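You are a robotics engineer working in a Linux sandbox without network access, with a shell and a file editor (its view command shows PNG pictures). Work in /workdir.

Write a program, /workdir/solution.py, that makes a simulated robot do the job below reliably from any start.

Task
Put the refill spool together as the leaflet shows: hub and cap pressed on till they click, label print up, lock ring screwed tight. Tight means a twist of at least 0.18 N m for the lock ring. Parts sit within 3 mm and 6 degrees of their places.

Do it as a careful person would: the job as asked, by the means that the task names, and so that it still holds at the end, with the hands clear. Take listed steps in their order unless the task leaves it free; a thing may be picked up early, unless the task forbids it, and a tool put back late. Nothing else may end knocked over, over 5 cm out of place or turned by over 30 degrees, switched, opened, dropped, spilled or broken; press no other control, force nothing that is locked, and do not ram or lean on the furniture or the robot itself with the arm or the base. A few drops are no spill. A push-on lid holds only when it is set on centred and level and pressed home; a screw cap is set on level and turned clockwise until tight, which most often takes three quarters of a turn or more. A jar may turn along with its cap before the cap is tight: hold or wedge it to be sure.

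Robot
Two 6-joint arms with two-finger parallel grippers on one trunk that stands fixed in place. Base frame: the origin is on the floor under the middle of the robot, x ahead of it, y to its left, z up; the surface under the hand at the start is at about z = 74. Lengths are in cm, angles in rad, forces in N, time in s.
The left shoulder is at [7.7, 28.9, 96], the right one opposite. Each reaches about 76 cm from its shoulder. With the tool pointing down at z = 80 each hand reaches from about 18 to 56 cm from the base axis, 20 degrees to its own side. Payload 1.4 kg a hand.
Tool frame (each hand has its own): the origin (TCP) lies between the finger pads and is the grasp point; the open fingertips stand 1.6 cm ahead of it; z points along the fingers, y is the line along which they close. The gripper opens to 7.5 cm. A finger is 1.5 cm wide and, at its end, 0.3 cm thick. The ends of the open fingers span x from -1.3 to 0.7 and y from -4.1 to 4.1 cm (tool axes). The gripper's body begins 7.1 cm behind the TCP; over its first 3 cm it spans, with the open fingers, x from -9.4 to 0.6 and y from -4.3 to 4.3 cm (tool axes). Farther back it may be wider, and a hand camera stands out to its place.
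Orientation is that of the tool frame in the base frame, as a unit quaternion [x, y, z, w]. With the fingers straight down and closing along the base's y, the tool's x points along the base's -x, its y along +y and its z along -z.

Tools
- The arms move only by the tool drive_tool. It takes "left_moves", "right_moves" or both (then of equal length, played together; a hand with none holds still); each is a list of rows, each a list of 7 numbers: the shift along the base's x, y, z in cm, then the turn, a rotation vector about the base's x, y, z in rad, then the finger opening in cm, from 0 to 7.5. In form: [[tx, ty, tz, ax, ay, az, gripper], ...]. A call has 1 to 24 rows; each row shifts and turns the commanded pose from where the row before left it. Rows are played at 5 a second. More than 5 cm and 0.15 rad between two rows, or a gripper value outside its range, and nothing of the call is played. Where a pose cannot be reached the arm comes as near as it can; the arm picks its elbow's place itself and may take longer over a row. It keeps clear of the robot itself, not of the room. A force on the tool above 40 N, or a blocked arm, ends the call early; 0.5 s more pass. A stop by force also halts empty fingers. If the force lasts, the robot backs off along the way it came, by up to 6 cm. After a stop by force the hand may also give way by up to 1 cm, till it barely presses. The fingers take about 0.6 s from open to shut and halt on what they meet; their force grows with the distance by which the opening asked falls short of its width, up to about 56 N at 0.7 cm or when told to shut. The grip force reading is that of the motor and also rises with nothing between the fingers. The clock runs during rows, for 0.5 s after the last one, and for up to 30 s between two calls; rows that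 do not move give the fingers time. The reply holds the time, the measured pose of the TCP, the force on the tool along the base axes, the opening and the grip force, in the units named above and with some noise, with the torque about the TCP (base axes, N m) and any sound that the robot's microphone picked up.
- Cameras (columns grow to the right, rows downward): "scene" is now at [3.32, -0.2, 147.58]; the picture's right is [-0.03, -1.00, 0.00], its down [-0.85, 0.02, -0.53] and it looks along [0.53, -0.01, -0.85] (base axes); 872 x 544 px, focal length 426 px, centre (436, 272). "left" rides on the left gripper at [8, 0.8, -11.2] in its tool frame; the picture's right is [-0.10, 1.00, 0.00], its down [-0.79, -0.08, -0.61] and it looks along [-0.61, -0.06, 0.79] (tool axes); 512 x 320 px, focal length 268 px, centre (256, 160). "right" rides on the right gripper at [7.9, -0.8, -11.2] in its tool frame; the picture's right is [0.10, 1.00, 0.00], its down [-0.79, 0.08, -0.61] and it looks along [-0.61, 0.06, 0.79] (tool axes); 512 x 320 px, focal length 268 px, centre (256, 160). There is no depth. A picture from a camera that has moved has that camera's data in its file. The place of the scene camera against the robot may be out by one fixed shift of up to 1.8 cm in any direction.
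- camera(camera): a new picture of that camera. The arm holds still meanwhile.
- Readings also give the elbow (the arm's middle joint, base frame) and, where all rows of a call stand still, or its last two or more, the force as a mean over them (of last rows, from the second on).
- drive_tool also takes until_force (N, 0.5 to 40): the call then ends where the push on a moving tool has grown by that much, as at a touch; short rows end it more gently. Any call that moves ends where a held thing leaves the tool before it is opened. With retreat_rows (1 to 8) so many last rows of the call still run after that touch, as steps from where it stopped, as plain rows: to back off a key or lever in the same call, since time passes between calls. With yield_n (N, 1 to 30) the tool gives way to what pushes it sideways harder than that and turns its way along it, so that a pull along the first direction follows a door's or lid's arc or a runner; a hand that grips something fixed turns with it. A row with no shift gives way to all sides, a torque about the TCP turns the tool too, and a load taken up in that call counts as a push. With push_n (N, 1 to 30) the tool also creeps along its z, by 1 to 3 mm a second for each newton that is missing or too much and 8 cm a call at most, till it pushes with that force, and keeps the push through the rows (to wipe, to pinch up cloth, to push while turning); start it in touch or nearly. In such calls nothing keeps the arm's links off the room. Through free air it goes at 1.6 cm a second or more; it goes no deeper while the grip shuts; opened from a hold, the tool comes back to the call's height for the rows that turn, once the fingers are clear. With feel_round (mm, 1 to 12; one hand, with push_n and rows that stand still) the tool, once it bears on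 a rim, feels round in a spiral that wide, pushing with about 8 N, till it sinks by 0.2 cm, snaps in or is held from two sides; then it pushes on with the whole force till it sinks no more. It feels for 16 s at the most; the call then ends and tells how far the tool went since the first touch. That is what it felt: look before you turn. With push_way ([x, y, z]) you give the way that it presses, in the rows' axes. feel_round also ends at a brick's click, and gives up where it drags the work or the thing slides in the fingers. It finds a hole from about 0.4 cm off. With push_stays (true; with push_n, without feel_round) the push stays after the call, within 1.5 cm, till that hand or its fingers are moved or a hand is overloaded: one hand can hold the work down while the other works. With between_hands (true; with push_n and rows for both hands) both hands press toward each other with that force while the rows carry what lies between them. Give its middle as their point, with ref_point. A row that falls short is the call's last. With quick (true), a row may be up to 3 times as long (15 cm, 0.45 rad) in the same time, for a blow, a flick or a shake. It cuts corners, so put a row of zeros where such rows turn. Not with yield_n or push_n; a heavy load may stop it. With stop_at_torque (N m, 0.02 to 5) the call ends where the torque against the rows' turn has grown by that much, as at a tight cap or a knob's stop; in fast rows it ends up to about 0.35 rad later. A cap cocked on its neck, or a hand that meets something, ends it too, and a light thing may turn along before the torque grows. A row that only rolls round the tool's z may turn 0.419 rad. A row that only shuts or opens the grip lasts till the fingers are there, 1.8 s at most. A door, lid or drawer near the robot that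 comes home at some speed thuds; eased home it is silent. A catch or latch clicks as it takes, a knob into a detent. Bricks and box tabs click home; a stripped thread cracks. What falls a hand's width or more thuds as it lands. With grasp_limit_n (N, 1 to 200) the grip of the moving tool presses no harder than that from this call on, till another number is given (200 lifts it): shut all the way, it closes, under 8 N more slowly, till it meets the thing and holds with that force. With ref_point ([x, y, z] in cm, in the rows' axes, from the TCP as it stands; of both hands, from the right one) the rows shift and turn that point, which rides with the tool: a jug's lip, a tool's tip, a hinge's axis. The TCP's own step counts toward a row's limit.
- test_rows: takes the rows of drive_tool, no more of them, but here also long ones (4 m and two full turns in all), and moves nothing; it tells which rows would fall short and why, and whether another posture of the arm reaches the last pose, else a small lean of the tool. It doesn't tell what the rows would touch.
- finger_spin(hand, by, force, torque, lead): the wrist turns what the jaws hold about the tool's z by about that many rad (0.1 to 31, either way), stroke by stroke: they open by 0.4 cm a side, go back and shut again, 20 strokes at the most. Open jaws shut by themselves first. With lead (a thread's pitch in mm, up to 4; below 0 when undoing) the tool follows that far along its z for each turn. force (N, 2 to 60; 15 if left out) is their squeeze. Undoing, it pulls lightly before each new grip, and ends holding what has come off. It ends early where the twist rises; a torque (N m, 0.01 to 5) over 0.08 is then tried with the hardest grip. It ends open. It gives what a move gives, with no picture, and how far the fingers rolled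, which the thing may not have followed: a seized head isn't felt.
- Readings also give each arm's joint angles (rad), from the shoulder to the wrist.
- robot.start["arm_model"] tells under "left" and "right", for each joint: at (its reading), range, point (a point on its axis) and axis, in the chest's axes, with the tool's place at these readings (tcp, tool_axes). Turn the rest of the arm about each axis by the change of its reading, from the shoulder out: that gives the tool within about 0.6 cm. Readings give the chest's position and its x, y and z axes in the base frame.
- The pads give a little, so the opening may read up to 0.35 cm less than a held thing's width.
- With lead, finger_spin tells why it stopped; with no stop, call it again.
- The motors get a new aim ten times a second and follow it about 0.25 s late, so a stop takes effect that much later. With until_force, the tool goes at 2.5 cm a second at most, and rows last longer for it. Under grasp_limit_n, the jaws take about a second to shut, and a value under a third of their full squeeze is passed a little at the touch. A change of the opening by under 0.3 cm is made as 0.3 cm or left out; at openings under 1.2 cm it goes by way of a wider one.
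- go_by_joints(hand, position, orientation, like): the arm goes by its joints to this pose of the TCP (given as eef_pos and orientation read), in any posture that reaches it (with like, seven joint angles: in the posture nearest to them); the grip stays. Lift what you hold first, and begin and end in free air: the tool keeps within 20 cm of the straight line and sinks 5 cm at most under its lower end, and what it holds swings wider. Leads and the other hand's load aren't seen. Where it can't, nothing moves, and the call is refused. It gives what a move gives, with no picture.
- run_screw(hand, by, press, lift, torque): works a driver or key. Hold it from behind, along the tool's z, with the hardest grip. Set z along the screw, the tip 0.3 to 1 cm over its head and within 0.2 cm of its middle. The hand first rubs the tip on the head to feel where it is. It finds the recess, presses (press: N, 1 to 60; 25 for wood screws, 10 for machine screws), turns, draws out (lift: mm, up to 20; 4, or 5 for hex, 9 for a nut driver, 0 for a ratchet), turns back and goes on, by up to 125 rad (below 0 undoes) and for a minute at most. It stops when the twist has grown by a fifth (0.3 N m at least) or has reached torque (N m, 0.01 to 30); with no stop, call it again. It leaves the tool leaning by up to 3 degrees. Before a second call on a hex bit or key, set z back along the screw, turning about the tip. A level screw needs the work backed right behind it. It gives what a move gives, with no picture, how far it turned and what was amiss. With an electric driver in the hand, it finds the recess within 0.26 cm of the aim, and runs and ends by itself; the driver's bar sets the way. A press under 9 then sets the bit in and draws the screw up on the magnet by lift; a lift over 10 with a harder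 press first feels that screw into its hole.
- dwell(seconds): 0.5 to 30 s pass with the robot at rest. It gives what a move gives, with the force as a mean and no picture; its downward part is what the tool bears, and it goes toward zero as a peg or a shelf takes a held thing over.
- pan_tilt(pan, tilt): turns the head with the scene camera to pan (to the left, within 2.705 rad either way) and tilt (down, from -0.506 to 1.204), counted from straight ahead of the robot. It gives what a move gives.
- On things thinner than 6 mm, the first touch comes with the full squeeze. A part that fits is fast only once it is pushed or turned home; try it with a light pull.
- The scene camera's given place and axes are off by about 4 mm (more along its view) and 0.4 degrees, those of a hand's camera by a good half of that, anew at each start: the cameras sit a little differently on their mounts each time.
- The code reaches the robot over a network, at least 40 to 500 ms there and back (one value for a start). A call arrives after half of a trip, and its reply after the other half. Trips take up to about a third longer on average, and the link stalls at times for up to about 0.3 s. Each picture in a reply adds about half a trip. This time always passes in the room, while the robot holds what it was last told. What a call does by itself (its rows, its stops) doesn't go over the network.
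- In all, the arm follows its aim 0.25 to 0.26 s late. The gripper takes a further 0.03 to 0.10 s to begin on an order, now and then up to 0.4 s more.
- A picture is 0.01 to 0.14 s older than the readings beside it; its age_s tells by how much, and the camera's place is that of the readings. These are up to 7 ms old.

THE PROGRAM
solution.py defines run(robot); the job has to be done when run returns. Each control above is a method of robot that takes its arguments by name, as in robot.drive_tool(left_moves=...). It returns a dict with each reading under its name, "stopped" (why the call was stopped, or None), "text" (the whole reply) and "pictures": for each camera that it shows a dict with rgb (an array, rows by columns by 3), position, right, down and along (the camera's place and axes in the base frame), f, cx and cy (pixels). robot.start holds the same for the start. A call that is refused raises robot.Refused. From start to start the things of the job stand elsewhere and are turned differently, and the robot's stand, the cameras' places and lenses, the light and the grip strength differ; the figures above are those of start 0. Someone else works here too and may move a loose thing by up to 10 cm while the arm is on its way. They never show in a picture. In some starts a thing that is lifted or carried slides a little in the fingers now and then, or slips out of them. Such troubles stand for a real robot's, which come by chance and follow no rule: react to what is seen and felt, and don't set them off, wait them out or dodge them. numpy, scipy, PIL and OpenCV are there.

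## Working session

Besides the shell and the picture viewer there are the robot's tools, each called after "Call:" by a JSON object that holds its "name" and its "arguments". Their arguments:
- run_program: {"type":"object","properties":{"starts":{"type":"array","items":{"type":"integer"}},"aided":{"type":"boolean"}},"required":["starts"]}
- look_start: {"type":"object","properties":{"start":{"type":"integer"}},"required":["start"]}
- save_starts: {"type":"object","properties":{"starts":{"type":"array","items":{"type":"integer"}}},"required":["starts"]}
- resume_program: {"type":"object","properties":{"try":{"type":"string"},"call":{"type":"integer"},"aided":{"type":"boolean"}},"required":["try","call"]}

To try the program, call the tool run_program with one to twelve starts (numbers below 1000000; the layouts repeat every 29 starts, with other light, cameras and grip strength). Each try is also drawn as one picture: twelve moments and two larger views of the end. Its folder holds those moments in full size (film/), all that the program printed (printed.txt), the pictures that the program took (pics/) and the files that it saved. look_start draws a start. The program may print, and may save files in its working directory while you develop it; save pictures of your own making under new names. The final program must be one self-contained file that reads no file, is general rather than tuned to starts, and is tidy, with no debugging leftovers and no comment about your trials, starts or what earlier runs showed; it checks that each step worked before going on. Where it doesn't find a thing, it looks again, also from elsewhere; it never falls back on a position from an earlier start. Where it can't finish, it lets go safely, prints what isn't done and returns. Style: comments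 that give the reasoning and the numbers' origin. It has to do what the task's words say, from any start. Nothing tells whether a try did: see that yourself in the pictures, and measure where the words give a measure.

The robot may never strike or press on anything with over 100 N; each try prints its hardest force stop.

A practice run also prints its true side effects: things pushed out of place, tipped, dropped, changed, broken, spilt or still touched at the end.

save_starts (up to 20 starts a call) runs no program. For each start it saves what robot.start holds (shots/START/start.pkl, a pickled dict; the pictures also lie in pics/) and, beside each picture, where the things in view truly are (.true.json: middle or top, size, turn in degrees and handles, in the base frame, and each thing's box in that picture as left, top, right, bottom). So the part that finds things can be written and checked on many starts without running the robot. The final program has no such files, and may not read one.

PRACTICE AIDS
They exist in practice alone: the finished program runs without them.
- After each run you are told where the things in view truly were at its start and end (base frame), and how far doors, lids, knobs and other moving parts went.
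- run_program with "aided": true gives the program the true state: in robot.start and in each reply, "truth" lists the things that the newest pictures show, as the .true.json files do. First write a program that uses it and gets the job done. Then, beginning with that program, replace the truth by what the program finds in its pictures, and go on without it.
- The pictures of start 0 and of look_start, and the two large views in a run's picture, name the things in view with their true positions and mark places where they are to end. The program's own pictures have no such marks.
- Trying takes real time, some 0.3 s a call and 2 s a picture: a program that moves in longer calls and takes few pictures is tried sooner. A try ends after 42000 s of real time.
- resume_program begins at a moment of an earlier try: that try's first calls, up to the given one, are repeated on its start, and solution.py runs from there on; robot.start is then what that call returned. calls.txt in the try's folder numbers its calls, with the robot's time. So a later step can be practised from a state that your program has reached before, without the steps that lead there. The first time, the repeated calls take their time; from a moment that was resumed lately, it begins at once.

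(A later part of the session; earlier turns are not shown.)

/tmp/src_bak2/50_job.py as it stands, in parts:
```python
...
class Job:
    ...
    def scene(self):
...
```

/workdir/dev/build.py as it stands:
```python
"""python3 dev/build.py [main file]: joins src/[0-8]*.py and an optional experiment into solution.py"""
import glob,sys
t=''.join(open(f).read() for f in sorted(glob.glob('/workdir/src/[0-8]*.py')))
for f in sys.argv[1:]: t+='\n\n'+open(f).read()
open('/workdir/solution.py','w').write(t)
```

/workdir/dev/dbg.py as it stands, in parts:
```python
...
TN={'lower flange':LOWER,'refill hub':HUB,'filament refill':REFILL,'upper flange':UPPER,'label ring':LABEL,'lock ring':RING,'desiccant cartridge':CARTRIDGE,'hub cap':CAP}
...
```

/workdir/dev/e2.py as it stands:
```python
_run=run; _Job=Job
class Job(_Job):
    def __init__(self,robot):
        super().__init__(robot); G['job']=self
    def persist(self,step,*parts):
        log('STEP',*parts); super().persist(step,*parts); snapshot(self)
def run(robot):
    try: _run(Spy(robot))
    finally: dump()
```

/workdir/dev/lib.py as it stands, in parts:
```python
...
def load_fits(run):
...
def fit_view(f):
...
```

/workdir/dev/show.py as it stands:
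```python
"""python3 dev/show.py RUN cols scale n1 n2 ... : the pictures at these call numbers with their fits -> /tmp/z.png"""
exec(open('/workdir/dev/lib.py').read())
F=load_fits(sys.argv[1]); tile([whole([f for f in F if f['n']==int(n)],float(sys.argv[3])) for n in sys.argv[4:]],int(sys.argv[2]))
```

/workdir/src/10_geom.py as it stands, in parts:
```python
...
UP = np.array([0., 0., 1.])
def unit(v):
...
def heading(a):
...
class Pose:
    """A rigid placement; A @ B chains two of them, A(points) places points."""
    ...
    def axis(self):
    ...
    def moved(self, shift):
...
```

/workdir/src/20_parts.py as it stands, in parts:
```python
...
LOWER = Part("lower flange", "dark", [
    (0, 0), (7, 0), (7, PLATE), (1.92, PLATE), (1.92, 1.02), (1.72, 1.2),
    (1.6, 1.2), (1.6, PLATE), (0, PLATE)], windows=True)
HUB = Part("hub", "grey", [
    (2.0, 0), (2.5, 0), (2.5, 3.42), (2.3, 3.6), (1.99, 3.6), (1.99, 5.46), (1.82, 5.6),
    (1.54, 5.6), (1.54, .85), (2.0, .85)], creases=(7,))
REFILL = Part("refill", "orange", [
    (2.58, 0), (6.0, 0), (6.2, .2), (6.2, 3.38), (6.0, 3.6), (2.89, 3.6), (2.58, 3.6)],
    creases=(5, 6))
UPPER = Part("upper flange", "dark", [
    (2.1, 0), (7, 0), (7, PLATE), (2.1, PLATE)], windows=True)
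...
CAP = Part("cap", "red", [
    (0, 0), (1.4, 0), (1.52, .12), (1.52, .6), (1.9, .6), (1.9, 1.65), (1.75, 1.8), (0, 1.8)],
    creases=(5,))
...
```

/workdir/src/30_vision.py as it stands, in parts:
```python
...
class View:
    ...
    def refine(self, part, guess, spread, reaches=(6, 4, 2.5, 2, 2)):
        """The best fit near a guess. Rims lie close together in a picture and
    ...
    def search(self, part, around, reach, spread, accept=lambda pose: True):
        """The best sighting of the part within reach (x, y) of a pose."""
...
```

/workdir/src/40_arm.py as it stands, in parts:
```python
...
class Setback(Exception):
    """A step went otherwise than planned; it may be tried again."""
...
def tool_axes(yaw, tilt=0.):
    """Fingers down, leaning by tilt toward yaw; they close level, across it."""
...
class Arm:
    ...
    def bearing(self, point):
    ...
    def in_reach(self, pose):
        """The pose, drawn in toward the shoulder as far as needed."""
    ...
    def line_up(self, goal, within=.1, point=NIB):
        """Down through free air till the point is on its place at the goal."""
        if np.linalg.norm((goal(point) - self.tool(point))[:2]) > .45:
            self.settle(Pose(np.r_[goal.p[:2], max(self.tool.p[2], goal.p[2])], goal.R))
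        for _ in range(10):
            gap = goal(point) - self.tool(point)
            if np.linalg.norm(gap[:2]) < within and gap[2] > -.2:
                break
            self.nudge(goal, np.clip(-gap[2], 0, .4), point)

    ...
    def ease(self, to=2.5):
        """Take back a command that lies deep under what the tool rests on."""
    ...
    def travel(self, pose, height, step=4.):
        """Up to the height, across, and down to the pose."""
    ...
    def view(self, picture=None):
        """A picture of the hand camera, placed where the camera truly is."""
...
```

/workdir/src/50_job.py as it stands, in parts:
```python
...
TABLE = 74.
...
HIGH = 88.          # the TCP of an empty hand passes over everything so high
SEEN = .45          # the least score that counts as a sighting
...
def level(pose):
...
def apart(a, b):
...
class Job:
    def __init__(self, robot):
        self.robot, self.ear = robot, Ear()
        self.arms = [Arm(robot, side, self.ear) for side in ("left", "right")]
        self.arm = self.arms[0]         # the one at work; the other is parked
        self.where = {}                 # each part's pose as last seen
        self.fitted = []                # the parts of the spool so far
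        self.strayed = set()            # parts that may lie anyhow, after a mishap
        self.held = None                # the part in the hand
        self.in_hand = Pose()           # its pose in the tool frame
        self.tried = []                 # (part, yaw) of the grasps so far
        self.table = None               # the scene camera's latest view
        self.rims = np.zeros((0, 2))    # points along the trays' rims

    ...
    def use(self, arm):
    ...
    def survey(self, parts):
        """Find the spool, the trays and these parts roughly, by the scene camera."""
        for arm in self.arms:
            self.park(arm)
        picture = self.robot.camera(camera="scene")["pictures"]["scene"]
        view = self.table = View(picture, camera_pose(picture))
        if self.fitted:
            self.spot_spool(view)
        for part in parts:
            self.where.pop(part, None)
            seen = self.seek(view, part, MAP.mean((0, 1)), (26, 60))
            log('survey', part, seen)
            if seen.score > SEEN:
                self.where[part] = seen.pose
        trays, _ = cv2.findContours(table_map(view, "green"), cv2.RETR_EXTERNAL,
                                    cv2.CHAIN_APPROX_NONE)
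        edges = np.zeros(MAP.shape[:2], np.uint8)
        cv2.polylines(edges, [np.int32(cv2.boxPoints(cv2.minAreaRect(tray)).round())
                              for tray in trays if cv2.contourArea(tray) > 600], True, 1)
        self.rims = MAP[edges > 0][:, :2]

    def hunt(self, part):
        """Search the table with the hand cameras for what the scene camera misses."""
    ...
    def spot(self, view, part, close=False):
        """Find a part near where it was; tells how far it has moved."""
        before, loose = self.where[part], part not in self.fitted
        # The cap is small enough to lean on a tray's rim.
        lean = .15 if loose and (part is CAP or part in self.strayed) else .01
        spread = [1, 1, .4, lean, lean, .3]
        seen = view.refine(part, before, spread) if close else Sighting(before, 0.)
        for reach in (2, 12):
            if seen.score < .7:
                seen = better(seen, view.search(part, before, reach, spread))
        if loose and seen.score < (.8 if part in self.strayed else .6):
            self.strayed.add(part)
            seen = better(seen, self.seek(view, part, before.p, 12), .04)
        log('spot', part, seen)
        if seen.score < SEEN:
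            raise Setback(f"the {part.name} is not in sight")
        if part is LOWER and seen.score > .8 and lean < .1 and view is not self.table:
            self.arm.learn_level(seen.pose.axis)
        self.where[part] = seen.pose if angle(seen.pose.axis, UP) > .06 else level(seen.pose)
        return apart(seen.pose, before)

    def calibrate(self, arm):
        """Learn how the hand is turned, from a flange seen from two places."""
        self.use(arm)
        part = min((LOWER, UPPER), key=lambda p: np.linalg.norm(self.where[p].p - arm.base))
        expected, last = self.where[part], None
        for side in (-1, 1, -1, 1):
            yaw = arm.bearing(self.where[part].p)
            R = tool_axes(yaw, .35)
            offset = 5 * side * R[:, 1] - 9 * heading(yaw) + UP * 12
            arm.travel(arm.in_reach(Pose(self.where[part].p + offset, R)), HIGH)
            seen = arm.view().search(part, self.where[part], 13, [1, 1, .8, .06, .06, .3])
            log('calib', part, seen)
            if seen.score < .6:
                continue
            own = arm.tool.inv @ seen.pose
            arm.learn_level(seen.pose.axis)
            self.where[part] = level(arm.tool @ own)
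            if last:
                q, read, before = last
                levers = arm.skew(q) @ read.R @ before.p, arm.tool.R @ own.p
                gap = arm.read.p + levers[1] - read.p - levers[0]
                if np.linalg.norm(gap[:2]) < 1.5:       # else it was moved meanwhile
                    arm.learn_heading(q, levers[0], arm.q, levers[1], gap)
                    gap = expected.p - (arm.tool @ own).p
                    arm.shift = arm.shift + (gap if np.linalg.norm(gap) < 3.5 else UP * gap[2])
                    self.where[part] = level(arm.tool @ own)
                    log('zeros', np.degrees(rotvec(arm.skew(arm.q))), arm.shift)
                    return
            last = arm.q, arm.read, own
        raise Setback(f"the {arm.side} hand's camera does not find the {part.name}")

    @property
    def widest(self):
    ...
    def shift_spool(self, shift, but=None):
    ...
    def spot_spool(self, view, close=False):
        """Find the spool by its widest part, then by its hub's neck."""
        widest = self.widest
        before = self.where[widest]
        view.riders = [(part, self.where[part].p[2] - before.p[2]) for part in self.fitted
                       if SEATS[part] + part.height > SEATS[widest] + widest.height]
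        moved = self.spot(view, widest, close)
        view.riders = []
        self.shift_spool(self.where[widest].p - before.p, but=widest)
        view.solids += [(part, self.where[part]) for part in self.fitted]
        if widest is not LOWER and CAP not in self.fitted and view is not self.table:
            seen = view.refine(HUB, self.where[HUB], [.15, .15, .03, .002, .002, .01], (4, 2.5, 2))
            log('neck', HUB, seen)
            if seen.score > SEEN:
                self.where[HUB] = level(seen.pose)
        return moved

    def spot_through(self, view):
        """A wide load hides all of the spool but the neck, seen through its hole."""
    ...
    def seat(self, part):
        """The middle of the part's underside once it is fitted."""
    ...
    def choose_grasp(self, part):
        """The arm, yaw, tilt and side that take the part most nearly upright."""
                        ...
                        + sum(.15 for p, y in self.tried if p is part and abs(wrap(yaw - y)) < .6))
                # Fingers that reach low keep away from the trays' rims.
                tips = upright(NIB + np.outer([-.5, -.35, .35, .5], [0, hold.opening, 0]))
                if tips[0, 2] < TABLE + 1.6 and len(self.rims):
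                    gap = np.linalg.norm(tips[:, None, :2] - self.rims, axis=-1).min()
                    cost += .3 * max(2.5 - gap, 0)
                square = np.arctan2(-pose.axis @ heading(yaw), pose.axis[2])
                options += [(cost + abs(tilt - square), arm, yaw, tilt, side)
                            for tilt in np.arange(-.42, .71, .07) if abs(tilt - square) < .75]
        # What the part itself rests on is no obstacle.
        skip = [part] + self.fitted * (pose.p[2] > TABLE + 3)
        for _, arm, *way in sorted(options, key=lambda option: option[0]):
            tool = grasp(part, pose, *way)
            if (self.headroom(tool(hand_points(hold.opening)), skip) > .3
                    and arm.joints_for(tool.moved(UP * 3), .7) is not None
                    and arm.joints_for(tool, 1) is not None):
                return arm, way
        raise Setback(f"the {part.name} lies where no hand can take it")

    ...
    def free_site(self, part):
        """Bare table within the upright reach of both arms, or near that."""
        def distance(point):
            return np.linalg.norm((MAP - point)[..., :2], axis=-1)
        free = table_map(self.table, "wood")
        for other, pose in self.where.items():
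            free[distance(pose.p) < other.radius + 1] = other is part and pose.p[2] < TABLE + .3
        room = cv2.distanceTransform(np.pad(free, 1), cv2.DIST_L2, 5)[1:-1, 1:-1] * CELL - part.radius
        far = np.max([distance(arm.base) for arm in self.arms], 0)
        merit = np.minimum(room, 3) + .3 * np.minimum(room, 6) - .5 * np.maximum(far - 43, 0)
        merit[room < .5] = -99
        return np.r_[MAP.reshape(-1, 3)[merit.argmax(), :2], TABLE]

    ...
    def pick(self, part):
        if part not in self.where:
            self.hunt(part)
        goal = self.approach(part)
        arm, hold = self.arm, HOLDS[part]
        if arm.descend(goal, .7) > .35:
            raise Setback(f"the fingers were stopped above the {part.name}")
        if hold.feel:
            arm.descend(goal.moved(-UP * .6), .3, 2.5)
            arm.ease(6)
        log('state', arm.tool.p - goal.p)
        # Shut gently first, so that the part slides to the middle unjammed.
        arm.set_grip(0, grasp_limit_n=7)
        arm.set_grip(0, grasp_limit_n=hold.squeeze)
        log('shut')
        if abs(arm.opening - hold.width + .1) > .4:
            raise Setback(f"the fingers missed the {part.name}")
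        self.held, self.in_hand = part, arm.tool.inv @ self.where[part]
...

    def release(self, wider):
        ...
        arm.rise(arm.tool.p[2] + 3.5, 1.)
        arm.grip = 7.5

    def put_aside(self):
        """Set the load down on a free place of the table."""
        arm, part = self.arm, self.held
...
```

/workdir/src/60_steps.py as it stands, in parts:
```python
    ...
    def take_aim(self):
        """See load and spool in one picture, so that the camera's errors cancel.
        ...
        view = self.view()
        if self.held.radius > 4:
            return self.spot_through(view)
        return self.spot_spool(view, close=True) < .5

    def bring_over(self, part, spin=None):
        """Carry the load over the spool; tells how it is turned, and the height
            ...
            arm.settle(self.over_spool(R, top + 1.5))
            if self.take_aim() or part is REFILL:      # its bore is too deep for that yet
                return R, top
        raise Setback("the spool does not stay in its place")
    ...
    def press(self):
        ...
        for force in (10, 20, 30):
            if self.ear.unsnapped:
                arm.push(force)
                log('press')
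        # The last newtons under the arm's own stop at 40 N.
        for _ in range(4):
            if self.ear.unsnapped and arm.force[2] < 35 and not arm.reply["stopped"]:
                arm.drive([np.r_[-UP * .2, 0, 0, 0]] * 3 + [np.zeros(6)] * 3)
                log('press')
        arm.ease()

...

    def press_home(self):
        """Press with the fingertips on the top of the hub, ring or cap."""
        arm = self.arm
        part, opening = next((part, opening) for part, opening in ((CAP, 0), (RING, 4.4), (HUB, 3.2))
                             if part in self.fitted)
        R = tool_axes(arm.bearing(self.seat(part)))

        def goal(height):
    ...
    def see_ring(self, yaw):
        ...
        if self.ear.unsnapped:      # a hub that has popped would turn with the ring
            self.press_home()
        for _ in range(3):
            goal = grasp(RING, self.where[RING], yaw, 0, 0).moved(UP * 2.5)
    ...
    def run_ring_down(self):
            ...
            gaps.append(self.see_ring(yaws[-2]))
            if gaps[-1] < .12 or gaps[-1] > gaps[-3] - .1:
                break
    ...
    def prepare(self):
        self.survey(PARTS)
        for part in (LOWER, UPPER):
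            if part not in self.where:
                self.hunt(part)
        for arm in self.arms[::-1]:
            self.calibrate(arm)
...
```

```bash
cd /workdir && cat > dev/sub.py <<'E'
def sub(f,a,b):
    f='/workdir/src/'+[x for x in __import__('os').listdir('/workdir/src') if x.startswith(str(f))][0]
    t=open(f).read(); assert t.count(a)==1,(f,a,t.count(a)); open(f,'w').write(t.replace(a,b))
E
python3 - <<'E'
exec(open('/workdir/dev/sub.py').read())
sub(40,'''            if np.linalg.norm(gap[:2]) < within and gap[2] > -.2:
''','''            if np.linalg.norm(gap[:2]) < within and gap[2] > -.2 or self.force[2] > 6:
''')
sub(50,'''        """Learn how the hand is turned, from a flange seen from two places."""
        self.use(arm)
        part = min((LOWER, UPPER), key=lambda p: np.linalg.norm(self.where[p].p - arm.base))
        expected, last = self.where[part], None
        for side in (-1, 1, -1, 1):
            yaw = arm.bearing(self.where[part].p)
            R = tool_axes(yaw, .35)
            offset = 5 * side * R[:, 1] - 9 * heading(yaw) + UP * 12
            arm.travel(arm.in_reach(Pose(self.where[part].p + offset, R)), HIGH)
            seen = arm.view().search(part, self.where[part], 13, [1, 1, .8, .06, .06, .3])
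            log('calib', part, seen)
''','''        """Learn how the hand is turned, from the lower flange seen from two places."""
        self.use(arm)
        expected, last = np.r_[self.where[LOWER].p[:2], TABLE], None
        for side in (-1, 1, -1, 1):
            yaw = arm.bearing(self.where[LOWER].p)
            R = tool_axes(yaw, .35)
            offset = 5 * side * R[:, 1] - 9 * heading(yaw) + UP * 12
            arm.travel(arm.in_reach(Pose(self.where[LOWER].p + offset, R)), HIGH)
            seen = arm.view().search(LOWER, self.where[LOWER], 13, [1, 1, .8, .06, .06, .3])
            log('calib', LOWER, seen)
''')
sub(50,'''            self.where[part] = level(arm.tool @ own)
            if last:''','''            self.where[LOWER] = level(arm.tool @ own)
            if last:''')
sub(50,'''                    gap = expected.p - (arm.tool @ own).p
''','''                    gap = expected - (arm.tool @ own).p
''')
sub(50,'''                    self.where[part] = level(arm.tool @ own)
                    log''','''                    self.where[LOWER] = level(arm.tool @ own)
                    log''')
sub(50,'''does not find the {part.name}")

    @property''','''does not find the lower flange")

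    @property''')
sub(50,'''                self.where[HUB] = level(seen.pose)
''','''                self.where[HUB] = Pose(np.r_[seen.pose.p[:2], self.where[HUB].p[2]])
''')
sub(50,'''        if seen.score > SEEN:
            self.shift_spool(seen.pose.p - self.where[HUB].p)
        return seen.score > SEEN
''','''        if seen.score > .6:
            self.shift_spool(seen.pose.p - self.where[HUB].p)
''')
sub(50,"if abs(tilt - square) < .75]","if abs(tilt - square) < .95]")
sub(50,'''            arm.ease(6)
''','')
sub(50,'''        for other, pose in self.where.items():
            free[distance(pose.p) < other.radius + 1] = other is part and pose.p[2] < TABLE + .3
''','''        for other in sorted(self.where, key=lambda other: other is not part):
            free[distance(self.where[other].p) < other.radius + 1] = other is part
''')
sub(60,'''        if self.held.radius > 4:
            return self.spot_through(view)
        return self.spot_spool(view, close=True) < .5
''','''        if self.held.radius > 4:
            self.spot_through(view)
            return True
        return self.spot_spool(view, close=True) < .5
''')
sub(60,'''            if self.take_aim() or part is REFILL:      # its bore is too deep for that yet
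''','''            if self.take_aim():
''')
sub(60,'''    def press_home(self):
''','''    def press_home(self, yaw):
''')
sub(60,'''                             if part in self.fitted)
        R = tool_axes(arm.bearing(self.seat(part)))
''','''                             if part in self.fitted)
        R = tool_axes(yaw)
''')
sub(60,'''        arm.grip = 7.5
        if self.ear.unsnapped:
            raise Setback(f"the {'cap' if part is CAP else 'hub'} does not click")
''','''        arm.grip = 7.5
''')
sub(60,'''            self.press_home()
        for _ in range(3):''','''            self.press_home(yaw)
        for _ in range(3):''')
sub(60,'''            if gaps[-1] < .12 or''','''            if gaps[-1] < .06 or''')
sub(60,'''        if self.ear.unsnapped:
            self.press_home()

''','''        if self.ear.unsnapped:
            self.press_home(self.arm.bearing(self.seat(part)))
        if self.ear.unsnapped:
            if part in (HUB, CAP):      # it is taken off, to be set on afresh
                self.fitted.remove(part)
                self.pick(part)
            raise Setback(f"the {'cap' if part is CAP else 'hub'} does not click")

''')
sub(60,'''        for part in (LOWER, UPPER):
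            if part not in self.where:
                self.hunt(part)
''','''        if LOWER not in self.where:
            self.hunt(LOWER)
''')
E
python3 dev/build.py dev/dbg.py dev/e2.py && cat > /tmp/t.py <<'E'
exec(open('/workdir/dev/lib.py').read())
def log(*a): pass
class R: pass
for s in range(0,29,4):
    r=R(); r.start=pickle.load(open(f'/workdir/shots/{s}/start.pkl','rb')); t=time.time()
    job=Job(r); job.park=lambda a:None; r.camera=lambda camera:r.start
    tr={TN[t['name']]:t for t in json.load(open(glob.glob(f'/workdir/shots/{s}/pics/*scene.true.json')[0])) if t['name'] in TN} if 0 else None
    job.survey([LOWER,CAP]); print(s,round(time.time()-t,1),{p.name:w.p.round(1).tolist() for p,w in job.where.items()},[p.name for p in job.strayed], job.free_site(LOWER))
    for p in job.where:
        try: a,w=job.choose_grasp(p); print('  ',a.side,np.round(w,2))
        except Setback as e: print(e)
E
python3 /tmp/t.py
```

```text
0 2.1 {'lower flange': [49.1, 2.7, 74.1], 'cap': [73.0, -6.6, 74.2]} [] [32.5 -1.5 74. ]Traceback (most recent call last):
  File "/tmp/t.py", line 10, in <module>
    try: a,w=job.choose_grasp(p); print('  ',a.side,np.round(w,2))
             ~~~~~~~~~~~~~~~~^^^
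  File "src", line 1098, in choose_grasp
TypeError: can't multiply sequence by non-int of type 'numpy.bool'
```

```bash
cd /workdir && python3 - <<'E'
exec(open('/workdir/dev/sub.py').read())
sub(50,"skip = [part] + self.fitted * (pose.p[2] > TABLE + 3)","skip = [part] + (self.fitted if pose.p[2] > TABLE + 3 else [])")
sub(50,'''            if seen.score > SEEN:
                self.where[part] = seen.pose
        trays''','''            # The leaflet's drawings look like the parts. A sighting that has
            # led nowhere once is not followed again.
            doubted = self.unconfirmed.get(part) if part in self.strayed else None
            if seen.score > SEEN and not (doubted and apart(seen.pose, doubted) < 2):
                self.where[part] = self.unconfirmed[part] = seen.pose
        trays''')
sub(50,'''        self.held = None                # the part in the hand
''','''        self.unconfirmed = {}           # sightings that no hand camera has borne out
        self.held = None                # the part in the hand
''')
sub(50,'''            raise Setback(f"the {part.name} is not in sight")
''','''            raise Setback(f"the {part.name} is not in sight")
        self.unconfirmed.pop(part, None)
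''')
E
python3 dev/build.py dev/dbg.py dev/e2.py && python3 /tmp/t.py
```

```text
0 2.2 {'lower flange': [49.1, 2.7, 74.1], 'cap': [73.0, -6.6, 74.2]} [] [32.5 -1.5 74. ]
   left [-2.07  0.   -1.  ]
the cap lies where no hand can take it
4 1.5 {'lower flange': [51.8, 4.4, 74.0], 'cap': [64.6, -11.5, 74.2]} [] [32.5  3.  74. ]
   left [-0.51  0.21 -1.  ]
   right [ 0.3   0.56 -1.  ]
8 2.4 {'lower flange': [45.5, 0.4, 73.4], 'cap': [71.7, -5.8, 74.2]} [] [32.  -2.5 74. ]
   right [-0.34  0.   -1.  ]
the cap lies where no hand can take it
12 1.9 {'lower flange': [48.1, 2.4, 73.9], 'cap': [58.5, -42.3, 74.1]} [] [32.5 -3.5 74. ]
   left [-1.83  0.   -1.  ]
   right [ 0.27  0.28 -1.  ]
16 1.5 {'lower flange': [47.0, 14.9, 74.0], 'cap': [58.6, -0.3, 74.2]} [] [29.5  6.5 74. ]
   left [-0.35  0.   -1.  ]
   right [ 1.01  0.56 -1.  ]
20 1.5 {'lower flange': [53.5, 1.1, 74.2], 'cap': [54.4, -45.7, 74.2]} [] [32.5 -2.5 74. ]
   left [-0.55  0.35 -1.  ]
   right [-1.56  0.   -1.  ]
24 8.0 {'lower flange': [49.1, -3.7, 73.8], 'cap': [72.3, -8.6, 76.7]} ['cap'] [32.5 -3.5 74. ]
   right [-0.7  0.  -1. ]
the cap lies where no hand can take it
28 1.9 {'lower flange': [45.3, 7.5, 73.7], 'cap': [57.0, -36.5, 74.2]} [] [32.5  4.  74. ]
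   left [-0.52  0.   -1.  ]
   right [-1.38  0.07 -1.  ]
```

Call:
{"name": "run_program", "arguments": {"starts": [1], "aided": true}}

```text
start 1: the program ran to its end; ended at 877 s after 673 calls; force stops 0; side effects: none; picture: runs/026_start1/film.png
truly, at the start (base frame, cm): lower flange middle [51.5, 14.3, 74.6], turned 171.0 degrees; filament refill middle [61.9, 42.9, 76.2], turned -88.0 degrees; upper flange middle [61.5, -18.7, 76.4], turned -89.0 degrees; label ring middle [51.5, -30.9, 76.3], turned -89.0 degrees; desiccant cartridge middle [54.9, 31.1, 76.8], turned 1.0 degrees; refill hub middle [48.2, 38.2, 77.2], turned -24.0 degrees; lock ring middle [43.3, -3.0, 74.7], turned 154.0 degrees; hub cap middle [61.1, -34.6, 75.3], turned -53.0 degrees; flange tray middle [57.6, -23.6, 75.1], turned -89.0 degrees; refill tray middle [56.1, 41.4, 74.6], turned -87.0 degrees
truly, at the end (base frame, cm): lower flange middle [31.2, 3.4, 74.6], turned -169.0 degrees; filament refill middle [31.2, 3.4, 76.2], turned -143.0 degrees; upper flange middle [31.2, 3.4, 78.4], turned -113.0 degrees; label ring middle [31.2, 3.4, 78.7], turned -45.0 degrees; desiccant cartridge middle [31.3, 3.5, 76.8], turned 35.0 degrees; refill hub middle [31.2, 3.4, 77.2], turned -92.0 degrees; lock ring middle [31.2, 3.4, 79.5], turned 159.0 degrees; hub cap middle [31.2, 3.4, 80.3], turned 17.0 degrees; refill tray middle [56.1, 41.4, 74.6], turned -87.0 degrees; near end flap middle [45.0, 83.5, 74.1], turned to 150.0 degrees (shut 0.0, open 170.0)
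truly, parts that move: near end flap turns from 0 (shut) to 170 (open) degrees: 150 at the start, 150 to 150 on the way, 150 at the end
Trying again: the cap is not in sight.
Trying again: the cap has not come to sit on its place.
The spool is put together.
```

```bash
cd /workdir && grep -E "STEP|aim|through|inspect|ring lock|SETB|HEARD|zeros" runs/026_start1/debug.txt | cut -c1-170; echo; awk '/STEP cap/{f=1} f' runs/026_start1/debug.txt | cut -c1-170 | grep -v neck | head -60
```

```text
  0 l STEP
 10 r zeros [-1.5   3.67 -3.69] [ 1.   -1.16 -1.12]
 21 l zeros [ 0.29 -2.87  0.08] [ 0.93 -0.08  0.33]
 21 l STEP lower  true [51.5 14.3 74. ] t0
 55 l STEP hub true [48.2 38.2 74.4] t0
 87 l aim hub believed [-0.02 -0.    1.27] true [0.  0.  1.3] err 0.02 lean [ 0.13 -0.44] t1
93 HEARD snap
101 l inspect hub true [29.7  4.1 74.4] t0 s0.85 [30.93  4.62 74.93] lean[-0.25  0.5 ] [ 0.02 -0.01  0.01]
101 l STEP refill true [61.9 42.9 74.4] t0
129 l through hub true [29.7  4.1 74.4] t0 s0.00 [30.89  4.38 74.49] lean[ 0. -0.] [0. 0. 0.]
137 l through hub true [29.7  4.1 74.4] t0 s0.52 [30.84  4.4  74.48] lean[0. 0.] [-0.05  0.02 -0.01]
140 l aim refill believed [ 0.05 -0.05  4.25] true [-0.1 -0.4  3.9] err 0.38 lean [ 1.24 -1.38] t2
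147 l through hub true [29.7  4.1 74.4] t0 s0.42 [30.73  4.23 74.48] lean[-0. -0.] [-0.16 -0.15 -0.01]
150 l aim refill believed [ 0.03 -0.07  4.37] true [-0.1 -0.5  3.8] err 0.45 lean [ 2.15 -2.54] t4
159 l inspect refill true [30.1  4.  74.4] t0 s0.80 [31.7   4.23 74.42] lean[-0.37 -1.81] [ 0.03 -0.01  0.15]
159 l STEP upper  true [ 61.5 -18.7  76.2] t0
190 r through hub true [30.1  3.9 74.4] t0 s0.64 [31.23  4.59 74.26] lean[-0.  0.] [-0.1   0.16 -0.03]
193 r through hub true [30.1  3.9 74.4] t0 s0.57 [31.13  4.43 74.29] lean[0.   0.01] [-0.09 -0.16  0.02]
198 r aim upper  believed [ 0.24 -0.04  1.99] true [0.6 0.1 1.4] err 0.39 lean [ 9.27 -0.5 ] t9
207 r inspect upper  true [30.1  3.9 78.2] t0 s0.91 [31.04  4.13 77.5 ] lean[ 0.3  -0.32] [-0.09  0.   -0.  ]
207 r STEP label  true [ 51.5 -30.9  76.2] t0
240 r through hub true [30.1  3.9 74.4] t0 s0.83 [31.06  4.16 73.65] lean[ 0. -0.] [ 0.09 -0.17 -0.08]
243 r through hub true [30.1  3.9 74.4] t0 s0.84 [30.92  4.33 73.71] lean[-0.02 -0.03] [-0.14  0.17  0.05]
253 r aim label  believed [-0.2  -0.    1.58] true [-0.2  0.1  0.7] err 0.10 lean [-7.02  5.95] t10
263 r inspect label  true [30.1  3.8 78.6] t0 s0.98 [30.8   4.27 77.98] lean[ 0.93 -0.22] [-0.05 -0.09  0.04]
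263 r STEP lock r true [43.3 -3.  74. ] t0
299 r aim lock r believed [-0.01  0.02  1.56] true [0.1 0.1 1.4] err 0.14 lean [0.87 1.28] t1
310 r inspect lock r true [30.1  3.9 79.7] t0 s0.96 [31.01  4.26 79.03] lean[ 2.06 -0.36] [-0.03  0.07 -0.03]
315 r ring lock r true [30.1  3.9 79.7] t0 s0.93 [30.83  4.99 79.47] lean[-0.74 -0.8 ] [-0.01  0.02  0.92]
333 r ring lock r true [30.2  4.2 79.5] t0 s0.93 [30.62  5.37 79.19] lean[ 0.59 -0.53] [-0.05 -0.01  0.68]
351 r ring lock r true [30.2  4.5 79.3] t0 s0.93 [30.8   5.51 78.97] lean[ 0.57 -0.43] [-0.04 -0.    0.48]
371 r ring lock r true [30.3  4.7 79.1] t0 s0.95 [30.7   5.84 78.82] lean[ 0.09 -0.37] [-0.04 -0.    0.3 ]
390 r ring lock r true [30.3  4.9 79. ] t0 s0.94 [30.82  5.96 78.59] lean[ 0.97 -0.58] [-0.06  0.    0.08]
428 r ring lock r true [30.5  3.1 78.9] t0 s0.96 [31.32  3.24 78.21] lean[ 2.53 -0.1 ] [-0.01  0.01  0.05]
447 r ring lock r true [30.5  3.  78.9] t0 s0.95 [31.07  3.22 78.13] lean[2.38 0.3 ] [-0.01  0.01  0.03]
464 r ring lock r true [30.6  2.9 78.8] t0 s0.95 [31.23  3.08 78.08] lean[2.05 0.08] [-0.01  0.02 -0.  ]
482 r STEP desicc true [54.9 31.1 74.4] t0
517 l aim desicc believed [ 0.06 -0.02  6.18] true [0.2 0.  6. ] err 0.14 lean [ 0.37 -0.55] t1
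530 l inspect desicc true [31.2  3.6 74.4] t0 s0.93 [32.35  4.09 74.89] lean[ 1.43 -0.11] [ 0.06  0.04 -0.07]
530 l STEP cap true [ 61.1 -34.6  74.4] t0
540 r SETBACK the cap is not in sight
586 r aim cap believed [-0.02 -0.03  1.35] true [-0.2 -0.2  1.5] err 0.25 lean [0.51 0.09] t2
594 r inspect cap true [31.1  3.4 79.2] t14 s0.95 [31.74  3.7  79.12] lean[-5.23 -5.65] [-0.07 -0.17  0.41]
594 r SETBACK the cap has not come to sit on its place
605 r inspect cap true [31.1  3.4 79.2] t14 s0.95 [32.09  3.68 78.98] lean[-8.93 -8.67] [ 0.06 -0.04  0.24]
640 r aim cap believed [-0.04 -0.04  0.99] true [-0.2 -0.2  1.1] err 0.22 lean [0.46 0.83] t2
647 r inspect cap true [31.2  3.5 79.5] t0 s0.92 [32.05  3.68 79.14] lean[ 0.14 -3.24] [0.05 0.03 0.46]
662 HEARD snap

530 l STEP cap true [ 61.1 -34.6  74.4] t0
536 r spot cap true [ 61.1 -34.6  74.4] t0 s0.73 [ 66.58 -38.18  74.35] lean[-5.91 15.83]
540 r spot cap true [ 61.1 -34.6  74.4] t0 s0.00 [ 66.58 -38.18  74.35] lean[-5.91 15.83]
540 r SETBACK the cap is not in sight
548 r spot upper  true [31.1  3.5 78.2] t0 s0.85 [32.14  3.62 78.12] lean[ 0.19 -0.01]
548 r survey cap true [ 61.1 -34.6  74.4] t0 s0.86 [ 62.53 -34.72  74.19] lean[-4.58  2.33]
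551 r spot cap true [ 61.1 -34.6  74.4] t0 s0.96 [ 62.37 -35.29  73.88] lean[0.01 0.92]
558 r spot cap true [ 61.1 -34.6  74.4] t0 s0.93 [ 64.25 -36.42  74.35] lean[-1.88  2.4 ]
562 r spot cap true [ 61.1 -34.6  74.4] t0 s0.95 [ 62.04 -36.12  74.16] lean[-0.23  1.44]
565 r spot cap true [ 61.1 -34.6  74.4] t0 s0.95 [ 62.45 -36.06  73.68] lean[-0.19  1.53]
568 r grasp [-0.09  0.35 -1.  ]
570 r state [0.01 0.06 0.08] p[ 61.91 -35.95  76.55] F[-3.7 -0.9  1.6] Tz -0.03 op 6.0 gf 0.0 
572 r shut p[ 62.04 -36.01  76.5 ] F[-2.5  0.5  0.4] Tz 0.03 op 3.63 gf 55.4 
575 r load cap true [ 61.1 -34.9  76.9] t0 s0.93 [ 62.66 -36.05  76.39] lean[-1.52  0.69] [-0.13 -0.02  0.01]
579 r load cap true [31.3  3.7 83.7] t2 s0.81 [32.44  4.17 83.28] lean[-0.41  0.46] [-0.08 -0.    0.08]
579 r spot upper  true [31.1  3.5 78.2] t0 s0.89 [32.16  3.77 77.9 ] lean[-0.01  0.03]
582 r load cap true [31.   3.3 81.9] t1 s0.85 [32.19  3.79 81.4 ] lean[-0.24 -0.21] [-0.01 -0.    0.01]
582 r spot upper  true [31.1  3.5 78.2] t0 s0.88 [32.15  3.8  77.86] lean[-0.    0.09]
586 r load cap true [31.   3.3 80.9] t2 s0.86 [32.13  3.81 80.42] lean[0.54 0.06] [-0. -0. -0.]
586 r spot upper  true [31.1  3.5 78.2] t0 s0.89 [32.15  3.82 77.87] lean[-0.2  -0.05]
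586 r aim cap believed [-0.02 -0.03  1.35] true [-0.2 -0.2  1.5] err 0.25 lean [0.51 0.09] t2
589 r state 0.13 p[31.88  3.37 82.25] F[-1.6 -1.   2.4] Tz -0.04 op 3.63 gf 56.5 
594 r spot upper  true [31.1  3.5 78.2] t0 s0.89 [31.81  3.85 77.51] lean[ 0.34 -0.31]
594 r inspect cap true [31.1  3.4 79.2] t14 s0.95 [31.74  3.7  79.12] lean[-5.23 -5.65] [-0.07 -0.17  0.41]
594 r SETBACK the cap has not come to sit on its place
602 r spot upper  true [31.1  3.5 78.2] t0 s0.85 [32.19  3.63 78.01] lean[ 0.06 -0.04]
602 r survey cap true [31.1  3.4 79.2] t14 s0.88 [33.13  3.99 78.45] lean[-7.49 -1.53]
605 r spot upper  true [31.1  3.5 78.2] t0 s0.89 [32.03  3.71 77.54] lean[ 0.32 -0.34]
605 r inspect cap true [31.1  3.4 79.2] t14 s0.95 [32.09  3.68 78.98] lean[-8.93 -8.67] [ 0.06 -0.04  0.24]
609 r spot cap true [31.1  3.4 79.2] t14 s0.91 [32.36  3.9  78.53] lean[0.26 5.05]
612 r spot cap true [31.1  3.4 79.2] t14 s0.93 [31.86  3.56 79.3 ] lean[5.58 9.73]
614 r grasp [ 0.68  0.14 -1.  ]
617 r state [0.08 0.07 0.02] p[31.82  3.78 82.15] F[ 0.1 -1.3  0.1] Tz -0.04 op 6.0 gf 0.1 
619 r shut p[31.7   3.68 81.87] F[0.  0.5 0.6] Tz 0.0 op 3.62 gf 56.7 
621 r load cap true [31.1  3.3 81.3] t14 s0.86 [31.95  3.56 81.28] lean[7.47 9.67] [-0.02  0.03  0.24]
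625 r load cap true [30.9  3.3 83.2] t3 s0.78 [32.18  3.76 82.72] lean[1.19 0.02] [-0.05  0.03  0.21]
625 r spot upper  true [31.2  3.4 78.2] t0 s0.89 [32.29  3.6  77.92] lean[-0.14  0.05]
627 r load cap true [31.1  3.1 82.1] t2 s0.81 [32.27  3.61 81.59] lean[ 0.44 -0.28] [0.01 0.01 0.04]
627 r spot upper  true [31.2  3.4 78.2] t0 s0.90 [32.22  3.64 77.9 ] lean[-0.08  0.31]
631 r load cap true [31.2  3.1 81. ] t2 s0.86 [32.19  3.64 80.49] lean[0.69 0.39] [ 0.01 -0.   -0.  ]
631 r spot upper  true [31.2  3.4 78.2] t0 s0.90 [32.06  3.75 77.87] lean[-0.23  0.1 ]
640 r aim cap believed [-0.04 -0.04  0.99] true [-0.2 -0.2  1.1] err 0.22 lean [0.46 0.83] t2
642 r state 0.1 p[31.6   3.41 82.16] F[ 0.1 -0.8  0.4] Tz -0.03 op 3.61 gf 57.0 
647 r spot upper  true [31.2  3.4 78.2] t0 s0.89 [32.03  3.62 77.48] lean[ 0.35 -0.35]
647 r inspect cap true [31.2  3.5 79.5] t0 s0.92 [32.05  3.68 79.14] lean[ 0.14 -3.24] [0.05 0.03 0.46]
650 r spot upper  true [31.2  3.4 78.2] t0 s0.89 [32.03  3.56 77.51] lean[ 0.45 -0.22]
660 r press p[32.03  3.64 82.01] F[-0.9 -0.9 10.2] Tz 0.01 op 0.0 gf 46.2 
661 r press p[32.01  3.7  81.88] F[ 0.   0.3 17. ] Tz 0.04 op 0.0 gf 46.3 
662 HEARD snap
662 r press p[31.99  3.71 81.68] F[-0.4 -0.4 25.8] Tz 0.02 op 0.0 gf 45.7 heard: snap
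SNAP 667
```

```bash
cd /workdir && grep -E "^ *(5|12[5-9]|13[0-9]|14[0-9]|150|58[0-9]|63[0-9]) " runs/026_start1/debug.txt | cut -c1-150 | grep -vE "^ *5 .*(lower|hub|refill|upper|label|lock|desi)"; python3 dev/show.py 026_start1 3 1 137 147 190 536 586 631
```

```text
129 l load refill true [29.6  4.  81.4] t1 s0.92 [30.95  4.48 81.61] lean[-0.43  0.11] [0.   0.02 0.01]
129 l through hub true [29.7  4.1 74.4] t0 s0.00 [30.89  4.38 74.49] lean[ 0. -0.] [0. 0. 0.]
137 l load refill true [29.6  3.9 78.7] t2 s0.91 [30.87  4.48 79.19] lean[ 1.15 -1.48] [0.   0.01 0.  ]
137 l through hub true [29.7  4.1 74.4] t0 s0.52 [30.84  4.4  74.48] lean[0. 0.] [-0.05  0.02 -0.01]
140 l aim refill believed [ 0.05 -0.05  4.25] true [-0.1 -0.4  3.9] err 0.38 lean [ 1.24 -1.38] t2
142 l state 1.41 p[27.47  1.77 82.27] F[-2.8  2.1  2.8] Tz 0.07 op 3.66 gf 58.6 
147 l load refill true [29.5  3.7 78.5] t4 s0.91 [30.87  4.35 79.14] lean[ 2.21 -2.38] [ 0.01  0.   -0.  ]
147 l through hub true [29.7  4.1 74.4] t0 s0.42 [30.73  4.23 74.48] lean[-0. -0.] [-0.16 -0.15 -0.01]
150 l aim refill believed [ 0.03 -0.07  4.37] true [-0.1 -0.5  3.8] err 0.45 lean [ 2.15 -2.54] t4
582 r load cap true [31.   3.3 81.9] t1 s0.85 [32.19  3.79 81.4 ] lean[-0.24 -0.21] [-0.01 -0.    0.01]
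582 r spot upper  true [31.1  3.5 78.2] t0 s0.88 [32.15  3.8  77.86] lean[-0.    0.09]
582 r neck hub true [31.2  3.5 74.4] t0 s0.87 [32.16  3.81 74.06] lean[-0.  0.]
586 r load cap true [31.   3.3 80.9] t2 s0.86 [32.13  3.81 80.42] lean[0.54 0.06] [-0. -0. -0.]
586 r spot upper  true [31.1  3.5 78.2] t0 s0.89 [32.15  3.82 77.87] lean[-0.2  -0.05]
586 r neck hub true [31.2  3.5 74.4] t0 s0.85 [32.15  3.84 74.07] lean[ 0. -0.]
586 r aim cap believed [-0.02 -0.03  1.35] true [-0.2 -0.2  1.5] err 0.25 lean [0.51 0.09] t2
589 r state 0.13 p[31.88  3.37 82.25] F[-1.6 -1.   2.4] Tz -0.04 op 3.63 gf 56.5 
631 r load cap true [31.2  3.1 81. ] t2 s0.86 [32.19  3.64 80.49] lean[0.69 0.39] [ 0.01 -0.   -0.  ]
631 r spot upper  true [31.2  3.4 78.2] t0 s0.90 [32.06  3.75 77.87] lean[-0.23  0.1 ]
631 r neck hub true [31.2  3.4 74.4] t0 s0.87 [32.03  3.79 74.07] lean[ 0. -0.]
```

View /tmp/z.png

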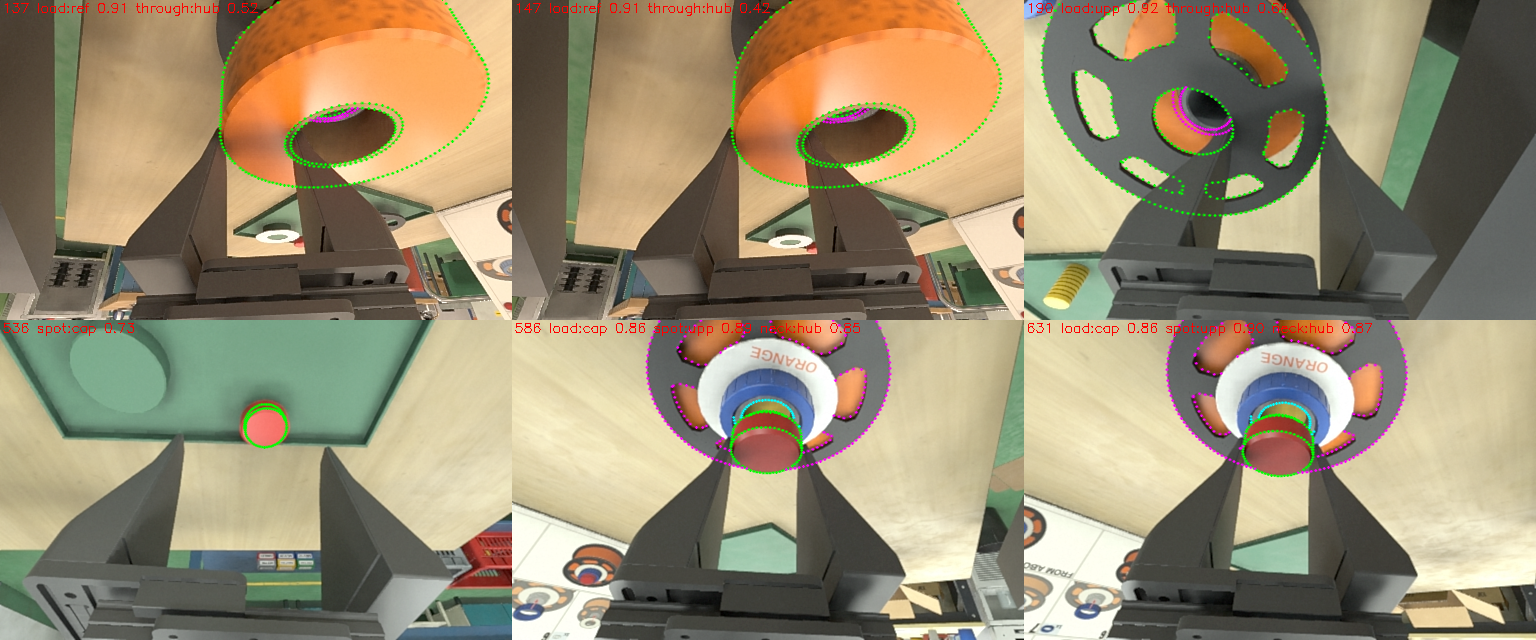

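```bash
cd /workdir && head -16 runs/026_start1/debug.txt | cut -c1-150; python3 dev/calls.py 026_start1 531 540; cat > /tmp/c.py <<'E'
exec(open('/workdir/dev/lib.py').read())
np.set_printoptions(precision=2)
for f in load_fits('026_start1'):
    if f['n'] in (536,551,558,562):
        v,part,pose=fit_view(f); print(f['n'],'cam',v.pose.p,'along',v.pose.axis,'tool',f['tool'][0],f['tool'][1][:,2],'cap',pose.p,f['file'][-14:])
        ray=unit(pose.p-v.pose.p)
        for d in (-4,-3,-2,-1,0):
            s=v.refine(part,level(pose).moved(ray*d),[1,1,1,.15,.15,.3]); print('   ',d,s.pose.p,np.degrees(s.pose.axis[:2]),round(s.score,2))
E
python3 /tmp/c.py
```

```text
  0 l STEP
  3 l survey lower  true [51.5 14.3 74. ] t0 s0.89 [52.66 14.52 73.89] lean[-0.05  0.05]
  3 l survey hub true [48.2 38.2 74.4] t0 s0.70 [49.42 38.51 74.2 ] lean[-0.15  0.48]
  3 l survey refill true [61.9 42.9 74.4] t0 s0.92 [63.1  43.24 74.26] lean[ 0.25 -0.07]
  3 l survey upper  true [ 61.5 -18.7  76.2] t0 s0.78 [ 62.57 -18.64  76.25] lean[ 0.36 -0.07]
  3 l survey label  true [ 51.5 -30.9  76.2] t0 s0.99 [ 52.5  -30.8   76.37] lean[-0.07  0.07]
  3 l survey lock r true [43.3 -3.  74. ] t0 s0.93 [44.25 -2.79 74.15] lean[-0.23  0.02]
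  3 l survey desicc true [54.9 31.1 74.4] t0 s0.86 [56.25 31.42 74.22] lean[-0.13  0.3 ]
  3 l survey cap true [ 61.1 -34.6  74.4] t0 s0.85 [ 62.51 -34.75  74.2 ] lean[-3.91  3.14]
  6 r calib lower  true [51.5 14.3 74. ] t0 s0.86 [51.56 16.06 75.13] lean[-4.06 -0.77]
 10 r calib lower  true [51.5 14.3 74. ] t0 s0.86 [51.46 16.37 75.11] lean[-0.06  0.09]
 10 r zeros [-1.5   3.67 -3.69] [ 1.   -1.16 -1.12]
 17 l calib lower  true [51.5 14.3 74. ] t0 s0.87 [51.1  14.73 73.25] lean[ 2.79 -0.41]
 21 l calib lower  true [51.5 14.3 74. ] t0 s0.87 [51.7  14.59 73.66] lean[ 0.13 -0.02]
 21 l zeros [ 0.29 -2.87  0.08] [ 0.93 -0.08  0.33]
SNAP 21
531 l 4 [ 0.09 -0.09  5.7 ] [-0.1 -0.1 -0. ] 7.5 -> [29.38, 5.39, 92.48] [-1.0, 0.6, -0.5] 7.5  
532 l 15 [-5.26 44.83  4.92] [ 4.3 -0.6 92.5] 7.5 -> [24.19, 49.71, 98.11] [-1.5, -1.9, -0.8] 7.5  
533 l 2 [ 0.16  0.56 -0.84] [-5.5 -0.1 -0.5] 7.5 -> [24.19, 50.36, 97.28] [-2.2, -3.1, -1.5] 7.5  
534 r 13 [ 34.22  18.34 -10.69] [ -8.8 -10.  -43. ] 7.5 -> [58.61, -30.79, 89.27] [-5.0, -0.4, -1.5] 7.5  
535 r 3 [ 1.93  0.18 -3.18] [ 1.  -0.9 -0.5] 7.5 -> [62.16, -30.77, 86.51] [-3.4, 0.1, -0.8] 7.5  
536 camera
537 r 3 [-1.01  0.01  3.62] [-0.  -0.8 -0. ] 7.5 -> [60.79, -30.77, 88.89] [3.2, 0.7, 0.7] 7.5  
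538 r 7 [ 2.14 -2.68 -0.81] [-30.7   1.   21.6] 7.5 -> [61.32, -33.35, 87.64] [4.8, 0.0, -0.2] 7.5  
539 r 3 [ 2.84 -0.15 -1.41] [ 1.5 -4.   1.7] 7.5 -> [64.09, -33.3, 87.42] [-5.5, -0.7, -0.3] 7.5  
540 camera
536 cam [ 61.37 -22.02  94.52] along [ 0.16 -0.77 -0.62] tool [ 63.5  -31.8   85.68] [ 0.15 -0.22 -0.96] cap [ 66.58 -38.18  74.35] /587_right.png
    -4 [ 65.77 -35.55  76.97] [-5.79  1.47] 0.96
    -3 [ 65.82 -35.71  76.78] [-5.64  1.6 ] 0.96
    -2 [ 65.96 -36.07  76.43] [-3.71  3.6 ] 0.94
    -1 [ 66.32 -36.94  75.5 ] [-3.56  6.11] 0.8
    0 [ 66.45 -37.54  74.93] [-1.41 -5.67] 0.68
551 cam [ 59.02 -22.83  92.22] along [ 0.05 -0.71 -0.7 ] tool [ 59.6  -31.81  82.36] [-0.02 -0.14 -0.99] cap [ 62.37 -35.29  73.88] /602_right.png
    -4 [ 61.77 -33.1   76.68] [0.21 9.11] 0.47
    -3 [ 62.24 -34.84  74.52] [0.3  1.65] 0.91
    -2 [ 62.34 -35.21  73.99] [0.16 1.06] 0.95
    -1 [ 62.4  -35.38  73.75] [-0.08  0.85] 0.96
    0 [ 62.42 -35.49  73.6 ] [0.14 1.04] 0.96
558 cam [ 60.84 -24.68  89.76] along [ 0.1  -0.72 -0.69] tool [ 62.03 -33.74  80.02] [ 0.05 -0.15 -0.99] cap [ 64.25 -36.42  74.35] /609_right.png
    -4 [ 64.03 -35.56  75.35] [-2.32  1.34] 0.92
    -3 [ 64.09 -35.76  75.11] [-1.98  1.23] 0.95
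    -2 [ 64.13 -35.9   74.94] [-2.    1.06] 0.95
    -1 [ 64.14 -35.92  74.92] [-2.08  1.18] 0.95
    0 [ 64.19 -35.98  74.89] [-1.63  3.08] 0.94
562 cam [ 50.53 -35.33  93.01] along [ 0.85 -0.01 -0.52] tool [ 61.5  -35.57  85.4 ] [ 0.36 -0.03 -0.93] cap [ 62.04 -36.12  74.16] /613_right.png
    -4 [ 59.6  -36.08  77.22] [-0.13  1.64] 0.64
    -3 [ 60.36 -36.32  76.43] [1.08 6.78] 0.7
    -2 [ 61.   -36.23  75.54] [5.46 3.43] 0.76
    -1 [ 62.08 -36.13  74.09] [-0.1   1.59] 0.95
    0 [ 62.23 -36.14  73.87] [-0.05  1.5 ] 0.96
```

```bash
cd /workdir && cat runs/026_start1/pics/587_right.json; ls runs/026_start1/pics/587*; python3 - <<'E'
import pickle,numpy as np
L=pickle.load(open('runs/026_start1/log.pkl','rb'))
for i in (10,534,535,536,537,550,551,557,558,561):
    n,k,r=L[i-1]; print(i,n,r.get('time_s'),r.get('right_eef_pos'),r.get('right_joint angles'),r.get('taken'), [ (t['name'],t['centre']) for t in r['truth'] if 'cap' in t['name']] , [l for l in r['text'].split('\n') if not l.startswith(('time','left','right_','right j','chest','head'))])
s=pickle.load(open('runs/026_start1/snap21.pkl','rb')); print(np.degrees(s['arms'][1]['zeros']), s['start']['arm_model']['right']['range'])
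E
```

```text
{"position": [59.05, -20.42, 95.36], "right": [0.9681, 0.1768, 0.1774], "down": [-0.0333, -0.6111, 0.7908], "along": [0.2483, -0.7715, -0.5858], "f": 267.9, "cx": 256.0, "cy": 160.0, "age_s": 0.043}runs/026_start1/pics/587_right.json
runs/026_start1/pics/587_right.png
10 camera None None None  [('hub cap', [61.1, -34.6, 75.3])] ['taken']
534 drive_tool 707.0 [58.61, -30.79, 89.27] [-0.021, 1.047, 0.0, 0.586, 1.368, 1.806, 1.452] None [('hub cap', [61.1, -34.6, 75.3])] []
535 drive_tool 708.2 [62.16, -30.77, 86.51] [-0.021, 1.22, 0.0, 0.37, 1.337, 1.803, 1.464] None [('hub cap', [61.1, -34.6, 75.3])] []
536 camera None None None  [('hub cap', [61.1, -34.6, 75.3])] ['taken']
537 drive_tool 710.5 [60.79, -30.77, 88.89] [-0.021, 1.133, 0.0, 0.442, 1.37, 1.803, 1.464] None [('hub cap', [61.1, -34.6, 75.3])] []
550 drive_tool 730.9 [58.34, -30.75, 82.96] [-0.047, 1.211, 0.0, 0.513, 1.374, 1.73, 1.436] None [('hub cap', [61.1, -34.6, 75.3])] []
551 camera None None None  [('hub cap', [61.1, -34.6, 75.3])] ['taken']
557 drive_tool 737.5 [60.96, -32.77, 81.63] [-0.08, 1.316, 0.0, 0.36, 1.335, 1.73, 1.408] None [('hub cap', [61.1, -34.6, 75.3])] ['right hand out of reach, approached as far as the arm can: row 2 (row 2: joint 4 at its end (1 is at the shoulder); short by 1.1 cm and 0.017 rad)']
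558 camera None None None  [('hub cap', [61.1, -34.6, 75.3])] ['taken']
561 drive_tool 744.4 [60.45, -34.47, 86.49] [-0.073, 0.953, 0.0, 0.902, 0.86, 1.58, -0.065] None [('hub cap', [61.1, -34.6, 75.3])] []
[-1.84820833  1.19892436  1.19892436  1.19892436 -1.07219347  2.47768598] [[-2.58309, 3.01942], [-1.53589, 2.05949], [0.0, 0.0], [0.03491, 3.05433], [-1.53589, 1.53589], [0.03491, 3.10669], [-2.05949, 2.05949]]
```

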